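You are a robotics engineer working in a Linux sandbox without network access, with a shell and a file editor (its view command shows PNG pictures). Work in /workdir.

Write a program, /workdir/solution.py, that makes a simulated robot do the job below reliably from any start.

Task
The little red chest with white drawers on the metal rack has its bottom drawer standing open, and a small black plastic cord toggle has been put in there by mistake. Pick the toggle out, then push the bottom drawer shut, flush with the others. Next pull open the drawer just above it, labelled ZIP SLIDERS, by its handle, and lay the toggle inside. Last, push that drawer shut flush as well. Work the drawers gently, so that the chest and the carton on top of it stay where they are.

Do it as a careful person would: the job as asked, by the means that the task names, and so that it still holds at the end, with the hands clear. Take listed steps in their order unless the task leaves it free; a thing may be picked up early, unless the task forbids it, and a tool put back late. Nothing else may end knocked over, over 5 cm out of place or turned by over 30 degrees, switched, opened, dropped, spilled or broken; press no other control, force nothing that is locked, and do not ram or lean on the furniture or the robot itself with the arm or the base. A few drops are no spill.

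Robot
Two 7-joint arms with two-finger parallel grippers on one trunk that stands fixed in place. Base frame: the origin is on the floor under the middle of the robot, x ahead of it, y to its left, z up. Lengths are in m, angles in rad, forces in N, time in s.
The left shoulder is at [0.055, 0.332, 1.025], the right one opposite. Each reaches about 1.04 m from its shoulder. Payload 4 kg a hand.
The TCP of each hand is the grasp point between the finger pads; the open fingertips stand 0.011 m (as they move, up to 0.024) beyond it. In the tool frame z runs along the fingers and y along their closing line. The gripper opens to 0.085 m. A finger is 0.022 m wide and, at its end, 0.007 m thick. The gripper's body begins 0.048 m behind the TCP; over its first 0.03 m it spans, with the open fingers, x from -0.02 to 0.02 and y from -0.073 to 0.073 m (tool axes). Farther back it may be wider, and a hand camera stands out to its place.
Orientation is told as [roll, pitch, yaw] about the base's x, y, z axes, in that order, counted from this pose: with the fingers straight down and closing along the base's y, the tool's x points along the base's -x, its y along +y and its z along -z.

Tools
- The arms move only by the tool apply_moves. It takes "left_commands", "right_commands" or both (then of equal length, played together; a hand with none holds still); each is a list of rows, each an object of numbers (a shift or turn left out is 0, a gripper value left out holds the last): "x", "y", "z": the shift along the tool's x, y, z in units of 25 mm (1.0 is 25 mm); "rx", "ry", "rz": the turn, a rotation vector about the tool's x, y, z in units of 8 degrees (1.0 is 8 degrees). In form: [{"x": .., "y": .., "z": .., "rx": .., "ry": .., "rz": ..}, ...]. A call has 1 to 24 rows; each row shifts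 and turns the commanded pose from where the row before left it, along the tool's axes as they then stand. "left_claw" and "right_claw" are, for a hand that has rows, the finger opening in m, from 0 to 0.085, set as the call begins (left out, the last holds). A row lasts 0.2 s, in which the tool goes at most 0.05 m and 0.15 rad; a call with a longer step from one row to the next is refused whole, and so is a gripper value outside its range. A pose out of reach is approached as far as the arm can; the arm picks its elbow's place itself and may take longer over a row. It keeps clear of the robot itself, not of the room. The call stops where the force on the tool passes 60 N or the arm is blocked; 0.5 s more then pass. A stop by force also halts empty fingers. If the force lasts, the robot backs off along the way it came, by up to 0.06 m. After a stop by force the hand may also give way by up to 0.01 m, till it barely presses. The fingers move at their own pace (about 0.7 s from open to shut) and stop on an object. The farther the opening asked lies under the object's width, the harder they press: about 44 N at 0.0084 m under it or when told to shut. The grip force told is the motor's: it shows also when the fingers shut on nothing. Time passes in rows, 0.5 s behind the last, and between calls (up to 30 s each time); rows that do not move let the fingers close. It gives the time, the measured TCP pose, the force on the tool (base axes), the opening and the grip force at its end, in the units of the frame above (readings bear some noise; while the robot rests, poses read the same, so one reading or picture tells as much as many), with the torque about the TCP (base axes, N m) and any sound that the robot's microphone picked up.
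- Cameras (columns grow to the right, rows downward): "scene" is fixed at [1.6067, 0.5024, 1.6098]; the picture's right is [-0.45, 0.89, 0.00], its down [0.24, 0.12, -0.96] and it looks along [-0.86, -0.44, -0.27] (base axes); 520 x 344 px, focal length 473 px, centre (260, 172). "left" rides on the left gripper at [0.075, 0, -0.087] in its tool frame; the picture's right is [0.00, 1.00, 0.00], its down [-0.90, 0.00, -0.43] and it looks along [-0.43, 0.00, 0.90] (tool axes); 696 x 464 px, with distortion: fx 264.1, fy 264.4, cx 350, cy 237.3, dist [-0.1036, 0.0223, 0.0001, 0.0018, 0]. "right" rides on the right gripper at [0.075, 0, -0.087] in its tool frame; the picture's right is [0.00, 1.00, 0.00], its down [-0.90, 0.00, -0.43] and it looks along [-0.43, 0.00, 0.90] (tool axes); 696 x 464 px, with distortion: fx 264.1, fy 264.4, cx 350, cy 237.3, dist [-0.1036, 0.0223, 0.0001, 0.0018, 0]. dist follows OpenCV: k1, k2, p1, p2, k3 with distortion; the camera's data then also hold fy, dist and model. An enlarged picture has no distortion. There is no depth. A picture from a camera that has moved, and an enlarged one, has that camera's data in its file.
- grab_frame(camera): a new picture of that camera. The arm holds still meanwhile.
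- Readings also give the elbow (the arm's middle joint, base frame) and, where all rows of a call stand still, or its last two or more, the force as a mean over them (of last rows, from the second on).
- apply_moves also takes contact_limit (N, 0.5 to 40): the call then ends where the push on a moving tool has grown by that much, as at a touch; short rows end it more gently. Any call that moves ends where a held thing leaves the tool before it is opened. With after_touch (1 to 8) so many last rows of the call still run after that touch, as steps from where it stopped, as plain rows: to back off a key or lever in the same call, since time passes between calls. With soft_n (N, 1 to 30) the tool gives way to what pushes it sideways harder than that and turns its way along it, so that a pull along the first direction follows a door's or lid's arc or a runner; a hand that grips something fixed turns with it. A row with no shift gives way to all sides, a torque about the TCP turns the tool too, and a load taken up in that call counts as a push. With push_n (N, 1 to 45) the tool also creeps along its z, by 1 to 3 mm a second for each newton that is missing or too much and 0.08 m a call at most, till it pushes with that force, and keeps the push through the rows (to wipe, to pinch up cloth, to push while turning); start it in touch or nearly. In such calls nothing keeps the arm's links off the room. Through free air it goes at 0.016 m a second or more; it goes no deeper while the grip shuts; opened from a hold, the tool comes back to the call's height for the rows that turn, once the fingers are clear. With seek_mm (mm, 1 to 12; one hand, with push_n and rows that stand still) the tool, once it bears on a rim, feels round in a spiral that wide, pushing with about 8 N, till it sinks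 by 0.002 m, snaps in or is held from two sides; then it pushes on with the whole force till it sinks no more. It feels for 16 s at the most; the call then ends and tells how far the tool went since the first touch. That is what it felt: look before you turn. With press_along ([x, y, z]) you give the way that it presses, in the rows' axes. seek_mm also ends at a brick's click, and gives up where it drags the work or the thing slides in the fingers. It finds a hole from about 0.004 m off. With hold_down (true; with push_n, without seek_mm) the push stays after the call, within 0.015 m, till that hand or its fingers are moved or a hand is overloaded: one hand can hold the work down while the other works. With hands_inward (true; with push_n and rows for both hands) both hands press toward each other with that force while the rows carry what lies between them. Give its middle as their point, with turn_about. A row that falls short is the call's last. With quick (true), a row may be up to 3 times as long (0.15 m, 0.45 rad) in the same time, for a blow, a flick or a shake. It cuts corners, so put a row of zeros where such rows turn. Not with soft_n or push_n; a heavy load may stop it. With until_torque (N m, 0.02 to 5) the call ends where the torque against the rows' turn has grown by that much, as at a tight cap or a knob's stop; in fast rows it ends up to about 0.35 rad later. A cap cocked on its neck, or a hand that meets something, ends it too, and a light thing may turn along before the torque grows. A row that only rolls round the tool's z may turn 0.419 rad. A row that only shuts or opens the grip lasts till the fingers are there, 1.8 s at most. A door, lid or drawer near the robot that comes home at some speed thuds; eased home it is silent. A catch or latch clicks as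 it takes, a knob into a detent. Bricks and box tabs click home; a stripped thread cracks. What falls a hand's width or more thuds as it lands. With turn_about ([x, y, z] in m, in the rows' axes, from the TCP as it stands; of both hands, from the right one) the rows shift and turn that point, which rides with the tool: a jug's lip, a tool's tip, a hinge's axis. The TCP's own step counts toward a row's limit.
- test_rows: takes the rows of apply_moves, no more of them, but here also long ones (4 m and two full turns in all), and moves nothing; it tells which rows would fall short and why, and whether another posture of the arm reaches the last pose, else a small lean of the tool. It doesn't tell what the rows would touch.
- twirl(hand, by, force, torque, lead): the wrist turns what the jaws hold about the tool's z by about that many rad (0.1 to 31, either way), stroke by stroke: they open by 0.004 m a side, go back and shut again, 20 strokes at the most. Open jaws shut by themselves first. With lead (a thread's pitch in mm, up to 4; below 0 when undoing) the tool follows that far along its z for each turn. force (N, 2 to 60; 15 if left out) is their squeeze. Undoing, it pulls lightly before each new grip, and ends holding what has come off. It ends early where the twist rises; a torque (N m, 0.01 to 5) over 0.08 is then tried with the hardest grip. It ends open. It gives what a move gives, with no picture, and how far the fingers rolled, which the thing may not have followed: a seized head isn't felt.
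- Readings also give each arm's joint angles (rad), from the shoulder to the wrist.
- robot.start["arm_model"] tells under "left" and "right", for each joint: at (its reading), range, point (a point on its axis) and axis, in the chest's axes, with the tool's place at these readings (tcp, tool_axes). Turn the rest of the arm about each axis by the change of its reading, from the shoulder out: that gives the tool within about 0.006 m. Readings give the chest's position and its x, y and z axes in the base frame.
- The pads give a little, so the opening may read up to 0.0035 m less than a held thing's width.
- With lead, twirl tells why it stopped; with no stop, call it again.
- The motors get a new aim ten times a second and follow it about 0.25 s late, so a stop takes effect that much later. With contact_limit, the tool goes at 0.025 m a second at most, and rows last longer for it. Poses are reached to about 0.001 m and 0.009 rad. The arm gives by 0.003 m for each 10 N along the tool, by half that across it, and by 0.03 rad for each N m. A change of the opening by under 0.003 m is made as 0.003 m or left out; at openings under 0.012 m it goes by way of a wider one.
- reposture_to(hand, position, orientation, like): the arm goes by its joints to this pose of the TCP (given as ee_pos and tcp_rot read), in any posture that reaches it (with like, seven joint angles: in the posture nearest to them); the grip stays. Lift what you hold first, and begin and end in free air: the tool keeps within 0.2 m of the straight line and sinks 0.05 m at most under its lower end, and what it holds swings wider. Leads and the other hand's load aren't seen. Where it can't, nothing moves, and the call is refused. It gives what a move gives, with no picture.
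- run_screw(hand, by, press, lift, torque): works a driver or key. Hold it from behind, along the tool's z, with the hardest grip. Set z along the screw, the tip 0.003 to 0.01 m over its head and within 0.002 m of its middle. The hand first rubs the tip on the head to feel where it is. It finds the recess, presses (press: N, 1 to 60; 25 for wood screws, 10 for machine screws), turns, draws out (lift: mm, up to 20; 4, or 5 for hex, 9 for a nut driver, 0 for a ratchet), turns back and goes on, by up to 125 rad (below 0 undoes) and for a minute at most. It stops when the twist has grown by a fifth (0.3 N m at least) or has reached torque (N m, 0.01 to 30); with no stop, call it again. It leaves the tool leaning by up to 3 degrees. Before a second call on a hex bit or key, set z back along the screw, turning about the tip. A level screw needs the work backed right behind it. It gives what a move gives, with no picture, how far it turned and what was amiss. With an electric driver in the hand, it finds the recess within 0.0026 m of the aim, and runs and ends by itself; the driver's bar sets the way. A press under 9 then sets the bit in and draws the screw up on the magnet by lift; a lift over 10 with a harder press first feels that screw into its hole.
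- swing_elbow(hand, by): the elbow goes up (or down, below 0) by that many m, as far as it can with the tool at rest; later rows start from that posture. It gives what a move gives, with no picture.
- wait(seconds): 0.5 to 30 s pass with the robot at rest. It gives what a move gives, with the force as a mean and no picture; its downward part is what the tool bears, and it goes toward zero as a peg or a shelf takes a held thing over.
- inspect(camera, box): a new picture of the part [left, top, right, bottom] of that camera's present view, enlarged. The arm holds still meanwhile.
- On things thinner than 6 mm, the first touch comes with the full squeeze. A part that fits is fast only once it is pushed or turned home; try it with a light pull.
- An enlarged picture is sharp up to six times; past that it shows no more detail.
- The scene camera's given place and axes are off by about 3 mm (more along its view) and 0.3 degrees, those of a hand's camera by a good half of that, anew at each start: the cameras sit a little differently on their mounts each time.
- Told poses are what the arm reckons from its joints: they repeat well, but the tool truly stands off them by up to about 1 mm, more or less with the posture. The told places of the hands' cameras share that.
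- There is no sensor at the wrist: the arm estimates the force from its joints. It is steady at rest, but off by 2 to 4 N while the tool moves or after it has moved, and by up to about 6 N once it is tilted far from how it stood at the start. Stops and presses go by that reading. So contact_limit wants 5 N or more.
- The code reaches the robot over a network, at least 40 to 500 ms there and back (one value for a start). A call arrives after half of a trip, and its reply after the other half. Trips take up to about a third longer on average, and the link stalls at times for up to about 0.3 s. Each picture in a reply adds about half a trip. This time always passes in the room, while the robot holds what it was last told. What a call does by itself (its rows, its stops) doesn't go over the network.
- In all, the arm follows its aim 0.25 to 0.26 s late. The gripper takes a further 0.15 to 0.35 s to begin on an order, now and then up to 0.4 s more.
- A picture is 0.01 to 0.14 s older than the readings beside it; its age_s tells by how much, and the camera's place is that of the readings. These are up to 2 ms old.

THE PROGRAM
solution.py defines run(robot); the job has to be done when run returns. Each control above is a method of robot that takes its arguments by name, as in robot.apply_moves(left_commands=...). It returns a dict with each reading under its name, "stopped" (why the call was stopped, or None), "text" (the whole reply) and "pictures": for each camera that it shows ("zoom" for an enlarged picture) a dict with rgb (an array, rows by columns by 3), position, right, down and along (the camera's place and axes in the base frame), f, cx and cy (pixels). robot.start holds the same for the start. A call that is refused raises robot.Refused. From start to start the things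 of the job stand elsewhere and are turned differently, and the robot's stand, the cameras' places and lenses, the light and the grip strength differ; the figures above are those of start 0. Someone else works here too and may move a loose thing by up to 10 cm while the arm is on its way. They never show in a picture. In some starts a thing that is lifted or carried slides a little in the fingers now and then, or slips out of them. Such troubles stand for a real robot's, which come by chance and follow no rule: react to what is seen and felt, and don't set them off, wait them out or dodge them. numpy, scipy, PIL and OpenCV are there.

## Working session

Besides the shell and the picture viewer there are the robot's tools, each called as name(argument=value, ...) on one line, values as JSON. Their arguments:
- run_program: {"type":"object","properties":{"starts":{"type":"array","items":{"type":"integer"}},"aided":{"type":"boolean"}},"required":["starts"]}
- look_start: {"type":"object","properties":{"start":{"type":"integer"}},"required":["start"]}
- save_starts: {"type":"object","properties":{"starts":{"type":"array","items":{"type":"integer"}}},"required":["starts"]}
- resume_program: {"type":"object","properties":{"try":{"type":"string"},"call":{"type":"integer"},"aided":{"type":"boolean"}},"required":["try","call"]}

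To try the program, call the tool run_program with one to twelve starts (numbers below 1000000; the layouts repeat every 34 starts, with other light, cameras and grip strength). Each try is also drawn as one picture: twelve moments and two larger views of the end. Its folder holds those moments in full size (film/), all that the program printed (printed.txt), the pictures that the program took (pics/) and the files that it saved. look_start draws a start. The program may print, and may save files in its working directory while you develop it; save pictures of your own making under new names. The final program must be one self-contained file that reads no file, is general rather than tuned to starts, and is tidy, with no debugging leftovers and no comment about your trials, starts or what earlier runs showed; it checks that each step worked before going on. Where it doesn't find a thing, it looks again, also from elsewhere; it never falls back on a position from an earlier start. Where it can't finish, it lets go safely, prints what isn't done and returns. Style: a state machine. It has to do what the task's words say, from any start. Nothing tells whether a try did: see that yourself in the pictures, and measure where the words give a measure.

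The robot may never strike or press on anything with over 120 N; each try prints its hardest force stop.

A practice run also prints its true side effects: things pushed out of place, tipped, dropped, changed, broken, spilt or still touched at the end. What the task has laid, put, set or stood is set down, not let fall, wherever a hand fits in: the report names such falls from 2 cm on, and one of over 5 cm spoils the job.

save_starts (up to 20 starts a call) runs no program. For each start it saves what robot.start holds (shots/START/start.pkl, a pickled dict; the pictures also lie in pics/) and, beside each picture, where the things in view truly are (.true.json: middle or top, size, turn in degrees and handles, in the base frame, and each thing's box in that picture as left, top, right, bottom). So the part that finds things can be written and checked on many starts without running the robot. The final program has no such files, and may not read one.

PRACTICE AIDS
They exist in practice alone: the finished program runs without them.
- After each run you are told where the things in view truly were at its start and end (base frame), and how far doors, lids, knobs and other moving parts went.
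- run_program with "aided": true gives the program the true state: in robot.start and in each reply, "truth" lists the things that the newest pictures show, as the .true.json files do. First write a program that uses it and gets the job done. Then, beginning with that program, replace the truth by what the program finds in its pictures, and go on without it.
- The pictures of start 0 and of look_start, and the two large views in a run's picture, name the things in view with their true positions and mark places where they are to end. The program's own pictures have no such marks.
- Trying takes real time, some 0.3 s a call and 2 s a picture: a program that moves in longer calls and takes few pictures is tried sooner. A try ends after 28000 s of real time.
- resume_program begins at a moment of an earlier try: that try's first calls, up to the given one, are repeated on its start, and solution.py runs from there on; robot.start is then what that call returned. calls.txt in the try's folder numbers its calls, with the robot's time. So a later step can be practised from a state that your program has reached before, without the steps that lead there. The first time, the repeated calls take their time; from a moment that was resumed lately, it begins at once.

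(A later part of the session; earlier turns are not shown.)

```bash
cd /workdir; cat src/50_arm.py src/55_motion.py
```

```text
# ---------------------------------------------------------------- the room and the arm's shape

def slab(corners, half_widths, spacing):
    """Points on a part of the hand: a (y, z) outline with its half width along x."""
    rim = outline(np.column_stack([np.broadcast_to(half_widths, len(corners)), corners]), spacing)
    return np.vstack([rim, rim * [-1, 1, 1], rim[::2] * [0, 1, 1]])


@functools.lru_cache(maxsize=None)
def gripper_points(opening):
    """Points on the outside of the hand, in the tool frame."""
    gap, tip = opening / 2, fingertip(opening)
    back = gap + PAD_THICKNESS
    finger = np.vstack([
        slab([(gap, tip - PAD_LENGTH), (gap, tip), (back, tip), (back, tip - PAD_LENGTH)],
             PAD_HALF_WIDTH, 0.005),
        slab([(gap + 0.014, tip - 0.007), (gap + 0.014, tip - 0.036)], 0.0075, 0.005),
        slab([(gap + 0.003, tip - 0.037), (gap + 0.015, tip - 0.037), (gap + 0.030, tip - 0.047),
              (0.062 + 0.08 * opening, -0.064 - 0.25 * opening), (0.03, -0.09)], 0.0135, 0.005),
        slab([(gap + 0.003, tip - 0.04), (gap + 0.013, tip - 0.044), (0.02, -0.078)], 0.0195, 0.012)])
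    angles = np.radians(np.arange(0, 360, 20))
    body = [np.column_stack([0.04 * np.cos(angles), 0.04 * np.sin(angles), np.full(len(angles), z)])
            for z in np.arange(-0.095, -0.22, -0.025)]
    boxes = [((0.068, 0.099), (-0.014, 0.014), (-0.114, -0.08)),     # hand camera
             ((0.035, 0.079), (-0.049, 0.049), (-0.164, -0.136)),    # wrist module
             ((-0.056, -0.03), (-0.02, 0.02), (-0.121, -0.081))]     # connector
    body += [grid(*[np.linspace(low, high, 3) for low, high in box]) for box in boxes]
    return np.unique(np.vstack([finger, finger * [1, -1, 1], *body]).round(4), axis=0)


class Room:
    """Obstacles, as groups of boxes that each stand square in some frame."""

    def __init__(self, *groups):
        self.groups = [(frame, np.array(boxes, float)) for frame, boxes in groups]

    def __add__(self, other):
        return Room(*self.groups, *other.groups)

    def distance(self, points):
        """From each point to the nearest obstacle; below 0 inside of one."""
        nearest = np.full(np.shape(points)[:-1], np.inf)
        for frame, boxes in self.groups:
            x, y, z = (np.maximum(low - along[..., None], along[..., None] - high) for along, (low, high)
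                       in zip(np.moveaxis(frame.to_local(points), -1, 0), boxes.transpose(1, 2, 0)))
            outside = np.sqrt(np.maximum(x, 0) ** 2 + np.maximum(y, 0) ** 2 + np.maximum(z, 0) ** 2)
            inside = np.minimum(np.maximum(np.maximum(x, y), z), 0)
            nearest = np.minimum(nearest, (outside + inside).min(axis=-1))
        return nearest

    def hand_clearance(self, pose, opening):
        return self.distance(pose.to_base(gripper_points(round(opening, 3)))).min()

    def clearances(self, first, last, opening):
        """The hand's clearances along a straight move."""
        distance, angle = first.apart(last)
        shares = np.linspace(0, 1, int(max(distance / 0.008, angle / 0.06)) + 2)
        return np.array([self.hand_clearance(first.towards(last, share), opening) for share in shares])

    def hides(self, point, camera):
        return self.distance(np.linspace(point, camera, 150)).min() < 0


BASE = Pose(np.zeros(3), np.eye(3))
ANY = (-3.0, 3.0)
MAST = Room((BASE, [((-0.08, -0.01), (-0.035, 0.035), (0.0, 1.7)),
                    ((-0.1, 0.06), (-0.09, 0.07), (1.48, 1.7))]))
LOW_THINGS = Room((BASE, [(ANY, ANY, (-1.0, 0.88))]))                        # table, chairs
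WORK_SPACE = Room((BASE, [((0.15, 3.0), (-3.0, 0.36), ANY)]))                  # of the right arm
UNSEEN_SIDE = Room((BASE, [(ANY, (-3.0, -0.42), ANY), ((0.15, 3.0), (-3.0, -0.28), (0.0, 1.14))]))


def chest_room(chest, shoulder, level=None, out=0.0):
    """The chest with one drawer standing `out`, and all the space that its rack may take.

    The open drawer's floor is left out, since the fingers have to come down to it.
    """
    rack = np.clip(chest.to_local(shoulder)[1] - 0.10, 0.10, 0.18)
    outer, face = INNER_HALF_WIDTH + WALL, FRONT + out
    boxes = [((-3.0, -0.15), (-3.0, rack), ANY),                  # posts and the next bay
             ((-3.0, -HALF_WIDTH), (-3.0, 0.10), ANY),
             ((-3.0, -outer), (-3.0, FRONT), ANY),
             ((outer, 3.0), (-3.0, FRONT), ANY),
             (ANY, (-3.0, rack), (-3.0, 0.0)),                    # the shelf and all below it
             (ANY, (-3.0, rack), (0.415, 3.0))]                   # the shelf above
    if level is None:
        boxes.append((ANY, (-3.0, FRONT), ANY))
    else:
        walls = (level * PITCH + RAIL, level * PITCH + RIM_Z)
        boxes += [(ANY, (-3.0, FRONT), ((level + 1) * PITCH, 3.0)),
                  (ANY, (-3.0, FRONT), (-3.0, level * PITCH)),
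                  (ANY, (-3.0, face - DRAWER_DEPTH), ANY),
                  ((-outer - 0.004, -INNER_HALF_WIDTH), (-3.0, face), walls),
                  ((INNER_HALF_WIDTH, outer + 0.004), (-3.0, face), walls),
                  ((-outer, outer), (face - WALL, face + 0.002), walls)]
    for k in range(4):
        root, middle = (face if k == level else FRONT), k * PITCH + TAB_Z
        boxes.append(((-TAB_HALF_WIDTH, TAB_HALF_WIDTH), (root, root + TAB_DEPTH),
                      (middle - TAB_THICKNESS / 2, middle + TAB_THICKNESS / 2)))
    return Room((chest, boxes))


class Kinematics:
    """One arm's joints, built from the model that the robot gives at the start."""

    LINK_RADIUS = 0.05
    SWINGS = np.radians(np.arange(-60, 121, 7.5))   # of the elbow, round the line to the wrist

    def __init__(self, start, side):
        model = start["arm_model"][side]
        trunk = Pose(np.array(start["chest position"]), np.array(start["chest axes"]).T)
        self.rest = np.array(model["at"])
        self.low, self.high = np.array(model["range"]).T
        self.points = trunk.to_base(model["point"])
        self.axes = unit(model["axis"] @ trunk.axes.T)
        tool_axes = Rotation.from_matrix(trunk.axes @ np.array(model["tool_axes"]).T).as_matrix()
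        self.tool = Pose(trunk.to_base(model["tcp"]), tool_axes)
        self.shoulder = np.append(self.points[0, :2], self.points[1, 2])
        self.upper_arm, self.forearm = np.linalg.norm(np.diff(self.points[1::2], axis=0), axis=1)
        self.hand_length = np.linalg.norm(self.tool.position - self.points[5])
        self.upright_tool, _, upright_axes = self.forward(np.zeros(7))
        self.senses = np.sign(upright_axes.sum(axis=1))
        self.body = MAST                            # the rest of the robot

    def forward(self, joints):
        """The tool's pose, and each joint's point and axis."""
        spins = Rotation.from_rotvec(self.axes * (joints - self.rest)[:, None]).as_matrix()
        rotation, shift = np.eye(3), np.zeros(3)
        points, axes = np.empty((7, 3)), np.empty((7, 3))
        for i in range(7):
            points[i], axes[i] = rotation @ self.points[i] + shift, rotation @ self.axes[i]
            rotation = rotation @ spins[i]
            shift = points[i] - rotation @ self.points[i]
        return Pose(shift, rotation).carry(self.tool), points, axes

    def solve(self, pose, joints):
        """The joint angles near the given ones that reach the pose, or None."""
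        for _ in range(30):
            now, points, axes = self.forward(joints)
            error = np.append(pose.position - now.position,
                              0.3 * cv2.Rodrigues(pose.axes @ now.axes.T)[0])
            if error @ error < 1e-7:
                return joints
            jacobian = np.hstack([np.cross(axes, now.position - points), 0.3 * axes])
            step = jacobian @ np.linalg.solve(jacobian.T @ jacobian + 1e-4 * np.eye(6), error)
            joints = np.clip(joints + step * min(1.0, 0.5 / abs(step).max()),
                             self.low + 0.05, self.high - 0.05)
        return None

    def as_room(self, joints):
        """The arm in this posture, as an obstacle."""
        pose, points, _ = self.forward(joints)
        links = [(points[0], points[3], 0.06), (points[3], points[5], 0.06), (points[5], pose.position, 0.09)]
        return Room((BASE, [np.column_stack([np.minimum(a, b) - pad, np.maximum(a, b) + pad])
                            for a, b, pad in links]))

    def spine_clearance(self, elbow, wrist, pointing, room):
        upper = np.linspace((self.shoulder + elbow) / 2, elbow, 4)
        spine = [upper, np.linspace(elbow, wrist, 8), np.linspace(wrist, wrist + 0.08 * pointing, 3)]
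        return room.distance(np.concatenate(spine)).min(axis=0) - self.LINK_RADIUS

    def link_clearance(self, joints, room):
        pose, points, _ = self.forward(joints)
        return self.spine_clearance(points[3], points[5], pose.axes[:, 2], room)

    def clearance(self, joints, opening, room):
        return min(self.link_clearance(joints, room), room.hand_clearance(self.forward(joints)[0], opening))

    def slack(self, joints):
        return np.minimum(joints - self.low, self.high - joints).min(axis=-1)

    def elbow_choices(self, poses, room):
        """For each pose and swing: the elbow, the wrist and the ease, from 0 (none) to 1."""
        pointing = np.array([pose.axes[:, 2] for pose in poses])[:, None]
        wrist = np.array([pose.position for pose in poses])[:, None] - self.hand_length * pointing
        span = np.linalg.norm(wrist - self.shoulder, axis=2, keepdims=True)
        line = (wrist - self.shoulder) / span
        side = unit(np.cross(UP, line))
        along = (self.upper_arm ** 2 - self.forearm ** 2 + span ** 2) / (2 * span)
        radius = np.sqrt(np.maximum(self.upper_arm ** 2 - along ** 2, 1e-6))
        elbow = self.shoulder + along * line + radius * (
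            np.cos(self.SWINGS)[:, None] * np.cross(line, side) + np.sin(self.SWINGS)[:, None] * side)
        wrist = np.broadcast_to(wrist, elbow.shape)
        bend = np.arccos(np.clip((unit(wrist - elbow) * pointing).sum(axis=2), -1, 1))
        stretch = self.upper_arm + self.forearm - span[..., 0]
        margins = [(self.spine_clearance(elbow, wrist, pointing, room + self.body) - 0.012) / 0.05,
                   (self.high[5] - 0.08 - bend) / 0.3, 0.3 + bend / 0.7,
                   (stretch - 0.01) / 0.04, (span[..., 0] - 0.27) / 0.06]
        return elbow, wrist, np.clip(functools.reduce(np.minimum, margins), 0, 1)

    def rough_postures(self, elbow, wrist, pose):
        """The four sets of joint angles that put the elbow and the hand about there."""
        upper, fore = unit(elbow - self.shoulder), unit(wrist - elbow)
        hinge = unit(np.cross(upper, fore))
        upper_axes, fore_axes = (np.column_stack([np.cross(hinge, z), hinge, z]) for z in (upper, fore))
        triples = Rotation.from_matrix(
            [upper_axes, fore_axes.T @ pose.axes @ self.upright_tool.axes.T]).as_euler("ZYZ")
        shoulders, wrists = ([t, t * [1, -1, 1] + [np.pi, 0, np.pi]] for t in triples)
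        angles = np.array([[*s, np.arccos(upper @ fore), *w] for s in shoulders for w in wrists])
        return (angles * self.senses + np.pi) % (2 * np.pi) - np.pi

    def follow(self, joints, poses):
        """The postures along straight moves through the poses, or None where they fail."""
        track = [joints]
        for first, second in zip(poses, poses[1:]):
            distance, angle = first.apart(second)
            for share in np.linspace(0, 1, int(max(distance / 0.04, angle / 0.15)) + 2)[1:]:
                track.append(self.solve(first.towards(second, share), track[-1]))
                if track[-1] is None:
                    return None
        return track

    def can_follow(self, joints, poses, room):
        track = self.follow(joints, poses)
        return track is not None and min(self.link_clearance(q, room + self.body) for q in track) > 0.01

    def posture_for(self, poses, room, now):
        """A good posture at the first pose from which straight moves reach the others, or None."""
        elbow, wrist, ease = self.elbow_choices(poses, room)
        ease = ease.min(axis=0)
        ranked = [(0.15 * np.linalg.norm(joints - now) - ease[k] + 2 * max(0.45 - self.slack(joints), 0),
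                   joints)
                  for k in np.flatnonzero(ease)
                  for joints in self.rough_postures(elbow[0, k], wrist[0, k], poses[0])]
        for _, seed in sorted(ranked, key=lambda entry: entry[0])[:12]:
            joints = self.solve(poses[0], seed)
            if joints is not None and self.can_follow(joints, poses, room):
                return joints
        return None

    def route(self, first, last, opening, room):
        """Postures that lead from one to another through free air, or None."""
        room = room + self.body + LOW_THINGS
        ends = [self.clearance(q, opening, room) for q in (first, last)]

        def free(a, b):
            for q in np.linspace(a, b, int(abs(b - a).max() / 0.04) + 3)[1:-1]:
                needed = min(0.03, *(clear - 0.002 + 0.02 * abs(q - end).max()
                                     for clear, end in zip(ends, (first, last))))
                if self.clearance(q, opening, room) < needed:
                    return False
            return True

        if free(first, last):
            return [last]
        random = np.random.default_rng(0)
        vias = (first + random.uniform(0, 1, (400, 1)) * (last - first)
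                + random.normal(size=(400, 7)) * np.linspace(0.1, 0.7, 400)[:, None])
        for via in np.clip(vias, self.low + 0.15, self.high - 0.15):
            if self.clearance(via, opening, room) > 0.04 and free(first, via) and free(via, last):
                return [via, last]
        return None


class Arm:
    """Moves one arm and keeps its latest readings."""

    def __init__(self, robot, side):
        self.robot, self.side = robot, side
        self.model = Kinematics(robot.start, side)
        self.reading = robot.start

    def read(self, name):
        return np.array(self.reading[f"{self.side}_{name}"])

    @property
    def pose(self):
        return Pose(self.read("ee_pos"), turn("xyz", self.read("tcp_rot")) @ HAND_DOWN)

    @property
    def joints(self):
        return self.read("joint angles")

    @property
    def opening(self):
        return float(self.read("grip_width"))

    def play(self, rows, **options):
        self.reading = self.robot.apply_moves(**{f"{self.side}_commands": rows}, **options)

    def set_fingers(self, opening):
        self.play([{"x": 0.0}] * 3, **{f"{self.side}_claw": float(opening)})

    def glide(self, target, step=0.03, **options):
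        """Move straight to a pose, `step` to a row; gives why it stopped short, if it did."""
        start = self.pose
        distance, angle = start.apart(target)
        count = int(max(distance / step, angle / 0.12)) + 1
        poses = [start.towards(target, share) for share in np.linspace(0, 1, count + 1)]
        rows = []
        for before, after in zip(poses, poses[1:]):
            move = before.inverse().carry(after)
            spin = Rotation.from_matrix(move.axes).as_rotvec(degrees=True)
            rows.append(dict(zip(("x", "y", "z", "rx", "ry", "rz"),
                                 map(float, (*move.position / 0.025, *spin / 8)))))
        for first in range(0, count, 24):
            self.play(rows[first:first + 24], **options)
            if self.reading["stopped"]:
                break
        return self.reading["stopped"]

    def bend_to(self, joints):
        """Go by the joints, in pieces short enough to stay on the checked way."""
        start = self.joints
        for piece in np.linspace(start, joints, int(abs(joints - start).max() / 0.6) + 2)[1:]:
            pose = self.model.forward(piece)[0]
            self.reading = self.robot.reposture_to(
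                hand=self.side, position=pose.position.tolist(), like=piece.tolist(),
                orientation=Rotation.from_matrix(pose.axes @ HAND_DOWN).as_euler("xyz").tolist())
            if self.reading["stopped"]:
                raise GiveUp(f"the {self.side} arm was stopped: {self.reading['stopped']}")

    def travel(self, posture, room):
        """Go to a posture through free air; False if there is no way."""
        route = None if posture is None else self.model.route(self.joints, posture, self.opening, room)
        for joints in route or []:
            self.bend_to(joints)
        return route is not None

    def enter(self, path, room):
        """Go to a path's first pose, in a posture from which the others follow; False if it can't."""
        here = self.pose
        distance, angle = here.apart(path[0])
        if distance < 0.3 and angle < 1.0 and self.model.can_follow(self.joints, [here, *path], room):
            gaps = room.clearances(here, path[0], self.opening)
            if gaps.min() >= min(0.02, gaps[0], gaps[-1]) - 0.002:
                self.glide(path[0])
                if self.pose.apart(path[0])[0] < 0.004:
                    return True
        return self.travel(self.model.posture_for(path, room, self.joints), room)

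    def enter_any(self, paths, room):
        """Enter the first of the paths that the arm can follow, and give it; or None."""
        return next((path for path in itertools.islice(paths, 12) if self.enter(path, room)), None)

    def swing(self, angle):
        """Swing the whole arm about the upright axis of its first joint."""
        self.bend_to(self.joints + np.eye(7)[0] * self.model.senses[0] * angle)
```

```bash
cd /workdir; cat src/60_plans.py src/70_job.py
```

```text
# ---------------------------------------------------------------- choosing poses

CAMERA_MOUNT = Pose(np.array([0.075, 0.0, -0.087]), turn("y", np.radians(-25.5)) @ turn("z", np.pi / 2))
TIP_GAP = 0.0013                            # between the fingers and the ground under the toggle

Grasp = namedtuple("Grasp", "pose opening firm worth")


def by_ease(paths, costs, model, room):
    """Those of the paths (lists of poses) that suit the arm, the easiest and cheapest first."""
    eases = np.array([model.elbow_choices(path, room)[2].min(axis=0).max() for path in paths])
    return [paths[k] for k in np.argsort(np.array(costs) - eases) if eases[k] > 0]


def viewing_poses(frame, spot, targets, hand, room):
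    """Poses with the camera at a spot that show all the targets above the fingers."""
    paths, costs = [], []
    for tilt, yaw in grid(range(10, 111, 10), range(-75, 91, 15)):
        axes = hand_axes(tilt, yaw)
        x, y, z = (np.subtract(targets, spot) @ axes @ CAMERA_MOUNT.axes).T
        pose = frame.carry(Pose(spot - axes @ CAMERA_MOUNT.position, axes))
        if (np.all((abs(x) < z) & (-0.82 * z < y) & (y < 0.06 * z))
                and room.hand_clearance(pose, hand.opening) > 0.02):
            paths.append([pose])
            costs.append(0.3 * hand.pose.apart(pose)[1] + 0.6 * abs(x / z).max())
    return by_ease(paths, costs, hand.model, room)


def best_grasp_with(axes, toggle, room):
    """The best grasp, if any, of a lying toggle with one attitude of the hand.

    The toggle's frame has x along its axis; the hand's axes are given in that frame.
    """
    lengthwise = abs(axes[0, 1])
    across = np.sqrt(max(1 - lengthwise ** 2, 0))
    width = TOGGLE_LENGTH * lengthwise + 2 * TOGGLE_RADIUS * across
    skew = np.degrees(np.arcsin(min(lengthwise, across)))
    sideways = unit(axes[:, 1] * [1, 1, 0])
    ahead = np.cross(UP, sideways)
    tip = fingertip(width)
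    corners = grid([-PAD_HALF_WIDTH, PAD_HALF_WIDTH], [0], [tip]) @ axes.T
    middle = -np.average(corners @ ahead, weights=np.exp(-corners[:, 2] / 0.006))
    # Squarely from the side, the pads may take any stretch of the axis; else they need its middle.
    stretch = 0.007 * max(1 - skew / 25, 0) * (across > lengthwise)
    core = grid(np.linspace(-stretch, stretch, 5), [0], [0])
    best = None
    for play in (0.016, 0.007):
        opening = round(width + play, 3)
        lowest = min((gripper_points(w) @ axes[2]).min() for w in (opening, round(width, 3)))
        offsets = np.arange(-0.014, 0.015, 0.002)
        shifts = (TIP_GAP - TOGGLE_RADIUS - lowest) * UP + (middle + offsets)[:, None] * ahead
        held = (core - shifts[:, None]) @ axes
        bites = np.minimum(0.6 * (PAD_HALF_WIDTH - abs(held[..., 0])), tip - held[..., 2]).max(axis=1)
        options = [(shift + (held[0, 2, 1] + b) / (sideways @ axes[:, 1]) * sideways, a, bite, play / 2 - abs(b))
                   for shift, a, bite in zip(shifts, offsets, bites) if bite > -0.001
                   for b in np.array([-1, 0, 1]) * (play / 2 - 0.0015)]
        if not options:
            continue
        places = toggle.to_base([option[0] for option in options])
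        hand = gripper_points(opening) @ (toggle.axes @ axes).T
        hand = hand[room.distance(hand + places.mean(axis=0)) < 0.024]
        gaps = room.distance(hand + places[:, None]).min(axis=1, initial=0.008)
        for place, (_, offset, bite, aside), gap in zip(places, options, gaps):
            firm = skew < 12 and bite > 0.003 and aside > 0.003 and gap > 0.002
            worth = (firm + gap / 0.008 + 2 * min(gap / 0.003, 1) + 450 * min(bite, 0.0045) + 60 * aside
                     - skew / 45 - 15 * abs(offset) - 3 * abs(axes[2, 1]))
            if gap > 0.0003 and (best is None or worth > best.worth):
                best = Grasp(Pose(place, toggle.axes @ axes), opening, firm, worth)
    return best


def toggle_grasps(toggle, room, model, yaws, leans):
    """Ways to take the toggle that suit the arm, the best first, one for each attitude."""
    attitudes = [hand_axes(tilt, yaw, lean=lean) for yaw, tilt, lean in grid(yaws, range(-60, 61, 10), leans)]
    poses = [toggle.carry(Pose(np.zeros(3), axes)).backed(0.04) for axes in attitudes]
    eases = model.elbow_choices(poses, room)[2].max(axis=1)
    grasps = [(best_grasp_with(axes, toggle, room), ease) for axes, ease in zip(attitudes, eases) if ease]
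    return sorted((grasp._replace(worth=grasp.worth + 0.7 * np.sqrt(ease)) for grasp, ease in grasps if grasp),
                  key=lambda grasp: -grasp.worth)


def ways_down(pose, opening, room, model, height):
    """Paths (far, near, pose) that bring the fingers down from free air, the best first."""
    rises = [pose.axes @ turn("y", angle)[:, 2] * -0.018 for angle in np.radians(range(-60, 61, 15))]
    near = max((pose.shifted(rise) for rise in rises if rise[2] > 0.012),
               key=lambda end: (room.clearances(pose, end, opening).clip(max=0.008).mean()
                                + 0.1 * (pose.position - end.position) @ pose.axes[:, 2]))
    paths, costs = [], []
    for slant, bearing in np.vstack([[0, 0], grid([0.35, 0.8, 1.3], np.radians(range(0, 360, 45)))]):
        way = np.array([slant * np.cos(bearing), slant * np.sin(bearing), 1.0])
        far = near.shifted(height * way)
        gaps = room.clearances(near, far, opening)
        if gaps[-1] > 0.015 and gaps.min() > min(gaps[0], 0.004) - 0.0005:
            paths.append([far, near, pose])
            costs.append(1.5 * unit(way) @ pose.axes[:, 2] - 150 * gaps.clip(max=0.012).mean())
    return by_ease(paths, costs, model, room)


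def resting_poses(place, grasp, toggle, room, model):
    """Poses that set the toggle, as it was taken, on the ground at a place."""
    held = grasp.pose.inverse().carry(toggle)
    ends = held.to_base(grid([-TOGGLE_LENGTH / 2, TOGGLE_LENGTH / 2], [0], [0]))
    paths, costs = [], []
    for yaw, tilt in grid(range(0, 360, 15), range(-40, 41, 10)):
        axes = turn("z", np.radians(yaw)) @ grasp.pose.axes @ turn("y", np.radians(tilt))
        lowest = min((ends @ axes[2]).min() - TOGGLE_RADIUS, (gripper_points(0.016) @ axes[2]).min())
        pose = Pose(place - (axes @ held.position) * [1, 1, 0] - lowest * UP, axes)
        gap = room.hand_clearance(pose, grasp.opening)
        if gap > 0.004 and axes[2, 2] < -0.6:
            paths.append([pose, pose.backed(0.05)])
            costs.append(abs(tilt) / 25 - 60 * min(gap, 0.015))
    return [path[0] for path in by_ease(paths, costs, model, room)]


def pushing_paths(chest, level, out, room, model):
    """Straight paths of the shut fingers that end with their tips on the shut drawer's face."""
    paths, costs = [], []
    for tilt, yaw in grid([60, 70, 80], range(-30, 51, 10)):
        axes = hand_axes(tilt, yaw)
        hand = gripper_points(0.0) @ axes.T
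        contact = np.array([-0.045 if yaw >= 0 else 0.045, FRONT, level * PITCH + 0.04])
        end = chest.carry(Pose(contact - hand[hand[:, 1].argmin()], axes))
        if room.hand_clearance(end.shifted(0.008 * chest.axes[:, 1]), 0.0) > 0.0075:
            paths.append([end.shifted((out + 0.03) * chest.axes[:, 1]), end])
            costs.append(abs(yaw) / 100 + abs(tilt - 70) / 100)
    return by_ease(paths, costs, model, room)


def pulling_paths(chest, level, out, goal, room, model):
    """Paths (before, on the tab, pulled, clear) for fingers above and below a drawer's tab."""
    paths, costs = [], []
    for yaw in range(-45, 51, 5):
        axes = hand_axes(90, yaw, roll=90 if yaw >= 0 else -90)
        corner = PAD_HALF_WIDTH * abs(axes[1, 0])
        tip = np.array([0.004 * axes[0, 2], FRONT + out + 0.004 + corner, level * PITCH + TAB_Z - 0.0004])
        grip = chest.carry(Pose(tip - fingertip(0.0) * axes[:, 2], axes))
        if room.hand_clearance(grip, TAB_OPENING) > 0.003:
            paths.append([grip.shifted(way * chest.axes[:, 1]) for way in (0.045, 0.0, goal - out, goal - out + 0.045)])
            costs.append(abs(yaw) / 100)
    return by_ease(paths, costs, model, room)


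# ---------------------------------------------------------------- the job

NAMES = {BOTTOM: "bottom drawer", SLIDERS: "ZIP SLIDERS drawer"}
DRAWER, TABLE = "drawer", "table"
PULLED = TRAVEL - 0.01
FLUSH = 0.0008


class Job:
    """The state machine.  Each state does one step, checks it and gives the next state."""

    def __init__(self, robot):
        self.hand, self.idle = Arm(robot, "right"), Arm(robot, "left")
        self.eye, self.idle_eye = Eye(self.hand), Eye(self.idle)
        self.start_pictures = [Picture(robot.start["pictures"][side]) for side in ("left", "right")]
        self.chest = None
        self.table = None                   # a level frame on the table's top, at the toggle's spot
        self.level, self.out = BOTTOM, TRAVEL       # the drawer in work, and how far it is out
        self.site = DRAWER                  # where the toggle was last
        self.toggle = self.grasp = None
        self.to_do = ["take the toggle out", "shut the bottom drawer", "open the ZIP SLIDERS drawer",
                      "lay the toggle in it", "shut the ZIP SLIDERS drawer"]

    # -- what the states share

    @property
    def room(self):
        if self.chest is None:
            return UNSEEN_SIDE
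        table = Room((self.table, [((-0.6, 0.6), (-0.6, 0.3), (-1.0, -0.03))]))
        return chest_room(self.chest, self.hand.model.shoulder, self.level, self.out) + table

    @property
    def ground(self):
        """A level frame on what the toggle lies on."""
        if self.site == TABLE:
            return self.table
        return self.chest.shifted((self.level * PITCH + FLOOR_Z) * UP)

    @property
    def holding(self):
        return self.grasp is not None and self.hand.opening > EMPTY

    def done(self, step):
        self.to_do = [other for other in self.to_do if other != step]

    def views(self, frame, spots, targets):
        """Pictures of the targets from one spot after another, as far as the arm gets there."""
        for spot in spots:
            if self.hand.enter_any(viewing_poses(frame, spot, targets, self.hand, self.room), self.room):
                yield self.eye.look()

    def measure_drawer(self, expected, doubt):
        """Look where the chest now stands and how far the drawer in work is out."""
        face, height = FRONT + expected, self.level * PITCH + LABEL_Z
        targets = [(-0.06, face, height - 0.02), (0.06, face, height - 0.02),
                   (-0.09, FRONT, 0.17), (0.09, FRONT, 0.17)]
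        spots = [(u, face + v, height + z) for u, v, z in (
            (-0.07, 0.2, 0.14), (-0.14, 0.2, 0.13), (0.03, 0.2, 0.14), (-0.1, 0.27, 0.17), (0.1, 0.22, 0.14))]
        for picture in self.views(self.chest, spots, targets):
            front = self.eye.zoom(picture, self.chest.to_base((0, FRONT, 0.1)), 0.11)
            chest, share = fit_chest([front], fit_chest([picture], self.chest, 0.012)[0], 0.002)
            if share < 0.5:
                continue
            self.chest = chest
            label = self.eye.zoom(picture, chest.to_base((0, face, height)), 0.035 + doubt)
            out = drawer_out(label, chest, self.level, expected, doubt)
            if out is None:
                out = drawer_out(picture, chest, self.level, TRAVEL / 2, TRAVEL / 2 + 0.003)
            if out is not None:
                self.out = out
                return
        raise GiveUp(f"cannot see how far the {NAMES[self.level]} is out")

    def spot_toggle(self):
        """Look for the toggle at the present site, from several sides; True if it is found."""
        ground = self.ground
        if self.site == TABLE:
            us = vs = (-0.2, 0.2)
            targets = grid([-0.1, 0.1], [-0.1, 0.1], [0.0])
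            spots = [(0.0, 0.08, 0.3), (0.0, 0.16, 0.32), (0.12, 0.14, 0.36), (-0.1, 0.2, 0.4)]
        else:
            face = FRONT + self.out
            us, vs = (-0.088, 0.089), (face - DRAWER_DEPTH, face - 0.007)
            targets = grid([-0.085, 0.085], [FRONT, face - 0.01], [0.0])
            spots = [(-0.02, face, 0.2), (-0.05, face + 0.03, 0.22), (0.03, face + 0.07, 0.15),
                     (-0.06, face + 0.07, 0.15), (0.05, face - 0.03, 0.2), (-0.06, face - 0.03, 0.2)]
        for picture in self.views(ground, spots, targets):
            places = [place for place in dark_spots(picture, ground, us, vs)
                      if not self.room.hides(place + 0.004 * UP, picture.camera.position)]
            for place in places[:3]:
                self.toggle = fit_toggle(self.eye.zoom(picture, place, 0.045), place)
                if self.toggle is not None:
                    return True
        return False

    def back_off(self, pose, opening):
        """Rise from low over the ground into free air."""
        room, model = self.room, self.hand.model
        for far, near, _ in ways_down(pose, opening, room, model, self.headroom):
            if model.can_follow(self.hand.joints, [pose, near, far], room):
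                self.hand.glide(near, step=0.005)
                self.hand.glide(far, step=0.012)
                return
        self.hand.glide(pose.backed(0.08), step=0.008, contact_limit=10)

    @property
    def headroom(self):
        return 0.11 if self.site == TABLE else 0.05

    def touch_table(self, pose):
        """Sink past a pose until the hand touches the table; gives how much higher that was."""
        self.hand.glide(pose.shifted(0.025 * UP), step=0.012)
        if not self.hand.glide(pose.shifted(-0.03 * UP), step=0.002, contact_limit=8):
            return None
        return self.hand.pose.position[2] - pose.position[2]

    # -- the states

    def find_table(self):
        pictures, shoulder = self.start_pictures, self.hand.model.shoulder
        spot = free_table_spot(pictures, shoulder)
        for angle in (0.3, -0.6, -0.3):
            if spot is None:
                self.idle.swing(angle)
                pictures.append(self.idle_eye.look())
                spot = free_table_spot(pictures, shoulder)
        if spot is None:
            raise GiveUp("no free place for the toggle was found")
        away = spot - shoulder
        self.table = Pose.level(*spot, np.arctan2(away[1], away[0]) + np.pi / 2)
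        return self.make_room

    def make_room(self):
        model = self.idle.model
        aside = Pose(model.shoulder + (0.1, 0.31, 0.2), turn("z", 1.25) @ HAND_DOWN)
        posture = model.posture_for([aside], WORK_SPACE, self.idle.joints)
        if not self.idle.travel(posture, self.hand.model.as_room(self.hand.joints)):
            raise GiveUp("the left arm finds no way aside")
        self.hand.model.body += model.as_room(self.idle.joints)
        self.hand.swing(0.55)
        return self.find_chest

    def find_chest(self):
        shoulder = self.hand.model.shoulder
        for x, y, bearing in ((0.39, 0.2, -85), (0.45, 0.22, -55), (0.42, 0.17, -120), (0.3, 0.2, -20)):
            frame = Pose.level(shoulder[0] + x, shoulder[1] + y, SHELF_HEIGHT, np.radians(bearing + 90))
            spots = [(0.0, 0.0, 0.26)]
            for picture in self.views(frame, spots, grid([-0.3, 0.3], [-0.4], [0.02, 0.28])):
                places = places_within_reach(picture, shoulder)
                if len(places):
                    guess, _ = search_chest(picture, places, 0.02)
                    front = self.eye.zoom(picture, guess.to_base((0, FRONT, HEIGHT / 2)), 0.17)
                    chest, share = fit_chest([front], guess, 0.015)
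                    if share > 0.5:
                        self.chest = chest
                        return self.look_at_chest
        raise GiveUp("the red chest was not found")

    def look_at_chest(self):
        self.measure_drawer(TRAVEL - 0.01, 0.015)
        return self.find_toggle

    def find_toggle(self):
        for self.site in (self.site, TABLE if self.site == DRAWER else DRAWER):
            self.hand.set_fingers(OPEN)
            if self.spot_toggle():
                return self.next_for_lying_toggle()
        raise GiveUp("the toggle is neither in the open drawer nor on the table")

    def next_for_lying_toggle(self):
        if self.level == BOTTOM and self.site == TABLE:
            self.done("take the toggle out")
            return self.shut_drawer
        if self.level == SLIDERS and self.site == DRAWER:
            self.done("lay the toggle in it")
            return self.shut_drawer
        return self.take_toggle

    def enter_grasp(self):
        """Choose a grasp and go to the start of its way down; gives both, or None."""
        room, model = self.room, self.hand.model
        for leans, firm_only in (((0,), True), ((-16, -8, 0, 8, 16), False)):
            grasps = toggle_grasps(self.toggle, room, model, range(0, 360, 10), leans)
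            for grasp in [grasp for grasp in grasps if grasp.firm or not firm_only][:40]:
                paths = ways_down(grasp.pose, grasp.opening, room, model, self.headroom)
                path = self.hand.enter_any(paths[:3], room)
                if path:
                    return grasp, path
        return None

    def take_toggle(self):
        self.hand.set_fingers(0.04)
        choice = self.enter_grasp()
        if choice is None:
            raise GiveUp("the fingers cannot get at the toggle")
        grasp, (_, near, pose) = choice
        self.hand.set_fingers(grasp.opening)
        picture = self.eye.look()
        place = self.toggle.position
        if not self.room.hides(place, picture.camera.position):
            again = fit_toggle(self.eye.zoom(picture, place, 0.045), place)
            if again is None or abs(again.axes[:, 0] @ self.toggle.axes[:, 1]) > 0.2:
                return self.find_toggle
            shift, self.toggle = again.position - place, again
            if self.room.hand_clearance(pose.shifted(shift), grasp.opening) > 0.002:
                near, pose = near.shifted(shift), pose.shifted(shift)
        if self.hand.glide(near, step=0.005, contact_limit=12):
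            self.back_off(self.hand.pose, grasp.opening)
            return self.find_toggle
        if self.site == TABLE:
            rise = self.touch_table(pose)
            if rise is not None:
                pose = pose.shifted((rise + 0.002) * UP)
                self.toggle = self.toggle.shifted((rise + 0.002) * UP)
        self.hand.glide(pose, step=0.003)
        self.hand.set_fingers(0.0)
        self.grasp = grasp._replace(pose=self.hand.pose)
        if not grasp.firm and self.site == DRAWER:
            return self.draw_toggle_in
        self.back_off(pose, grasp.opening)
        return self.lay_toggle if self.holding else self.lose_toggle

    def draw_toggle_in(self):
        """Draw the toggle from an awkward place toward the drawer's middle."""
        room, grasp = self.room, self.grasp
        start = grasp.pose.shifted(0.001 * UP)
        to_middle = (self.ground.to_base((0, (2 * FRONT + self.out) / 2, 0)) - self.toggle.position) * [1, 1, 0]
        shifts = to_middle + grid(np.arange(-0.05, 0.051, 0.005), np.arange(-0.05, 0.051, 0.005), [0])
        end = start
        for shift in sorted(shifts, key=lambda shift: np.linalg.norm(shift - to_middle)):
            goal = start.shifted(shift)
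            if room.hand_clearance(goal, grasp.opening) < 0.005:
                continue
            gaps = room.clearances(start, goal, self.hand.opening + 0.002)
            if (gaps.min() > min(gaps[0], 0.003) - 0.0005
                    and self.hand.model.can_follow(self.hand.joints, [start, goal, goal.backed(0.03)], room)):
                end = goal
                break
        self.hand.glide(start)
        self.hand.glide(end, step=0.004, contact_limit=12)
        self.hand.set_fingers(grasp.opening)
        self.grasp = None
        self.back_off(self.hand.pose, grasp.opening)
        return self.look_at_chest

    def lose_toggle(self):
        self.grasp = None
        return self.find_toggle

    def lay_toggle(self):
        """Carry the toggle to the table, or to the ZIP SLIDERS drawer once that is open."""
        self.site = TABLE if self.level == BOTTOM else DRAWER
        room, model, opening = self.room, self.hand.model, self.grasp.opening
        place = self.ground.to_base((0, 0, 0) if self.site == TABLE else (0, FRONT + self.out / 2, 0))
        paths = (path for pose in resting_poses(place, self.grasp, self.toggle, room, model)
                 for path in ways_down(pose, opening, room, model, self.headroom)[:2])
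        path = self.hand.enter_any(paths, room)
        if path is None:
            raise GiveUp(f"the arm finds no way to the {self.site}")
        if not self.holding:
            return self.lose_toggle
        _, near, pose = path
        if self.site == TABLE:
            rise = self.touch_table(pose)
            if rise is None:
                raise GiveUp("the table was not felt where it showed")
            self.table = self.table.shifted(rise * UP)
        else:
            self.hand.glide(near, step=0.005, contact_limit=10)
            self.hand.glide(pose.shifted(0.0015 * UP), step=0.002, contact_limit=7)
        self.hand.set_fingers(opening)
        self.grasp = None
        self.back_off(self.hand.pose, opening)
        return self.find_toggle

    def shut_drawer(self):
        self.hand.set_fingers(0.0)
        self.measure_drawer(self.out, 0.012)
        outward = self.chest.axes[:, 1]
        path = self.hand.enter_any(
            pushing_paths(self.chest, self.level, self.out, self.room_when(0.0), self.hand.model), self.room)
        if path is None:
            raise GiveUp(f"the arm finds no way to push the {NAMES[self.level]}")
        touch = path[1].shifted(self.out * outward)     # where the fingertips meet the drawer
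        for _ in range(6):
            gap = self.out
            if gap < FLUSH:
                break
            stroke = gap - 0.005 if gap > 0.009 else gap + 0.0007
            if not self.hand.enter([touch.shifted(0.025 * outward), touch.shifted(-stroke * outward)], self.room):
                raise GiveUp(f"the arm finds no way to push the {NAMES[self.level]}")
            self.hand.glide(touch.shifted(0.003 * outward), step=0.005)
            self.hand.glide(touch.shifted(-stroke * outward), step=0.005 if stroke > 0.01 else 0.001,
                            contact_limit=15)
            touch = touch.shifted((self.hand.pose.position - touch.position) @ outward * outward)
            self.hand.glide(touch.shifted(0.04 * outward), step=0.015)
            self.measure_drawer(max(gap - stroke, 0.0), 0.008)
            if 0.6 * gap < self.out < 0.002:
                break
        if self.out > 0.002:
            raise GiveUp(f"the {NAMES[self.level]} stays {1000 * self.out:.0f} mm open")
        self.done(f"shut the {NAMES[self.level]}")
        if self.level == SLIDERS:
            return None
        self.level, self.out = SLIDERS, 0.0
        return self.open_drawer

    def room_when(self, out):
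        return chest_room(self.chest, self.hand.model.shoulder, self.level, out)

    def open_drawer(self):
        self.hand.set_fingers(TAB_OPENING)
        paths = pulling_paths(self.chest, self.level, self.out, PULLED, self.room, self.hand.model)
        path = self.hand.enter_any(paths, self.room)
        if path is None:
            raise GiveUp("the arm finds no way to the handle")
        before, grip, pulled, clear = path
        self.hand.glide(grip, step=0.005, contact_limit=10)
        self.hand.set_fingers(0.0)
        has_tab = 0.002 < self.hand.opening < TAB_THICKNESS + 0.003
        if has_tab:
            self.hand.glide(pulled, step=0.005, contact_limit=15)
        self.hand.set_fingers(TAB_OPENING)
        self.hand.glide(clear if has_tab else before, step=0.012)
        self.out = PULLED if has_tab else self.out
        self.measure_drawer(self.out, 0.012)
        if self.out < PULLED - 0.012:
            return self.open_drawer
        self.done("open the ZIP SLIDERS drawer")
        return self.find_toggle

    def let_go(self):
        pass


def run(robot):
    job = Job(robot)
    state, visits = job.find_table, Counter()
    try:
        while state is not None:
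            visits[state.__name__] += 1
            if visits[state.__name__] > 14:
                raise GiveUp(f"no headway in the step {state.__name__}")
            state = state()
        print("Done: the toggle lies in the ZIP SLIDERS drawer, and both drawers are shut.")
    except (GiveUp, robot.Refused) as reason:
        job.let_go()
        print(f"Stopped: {reason}. Not done: {'; '.join(job.to_do)}.")
```

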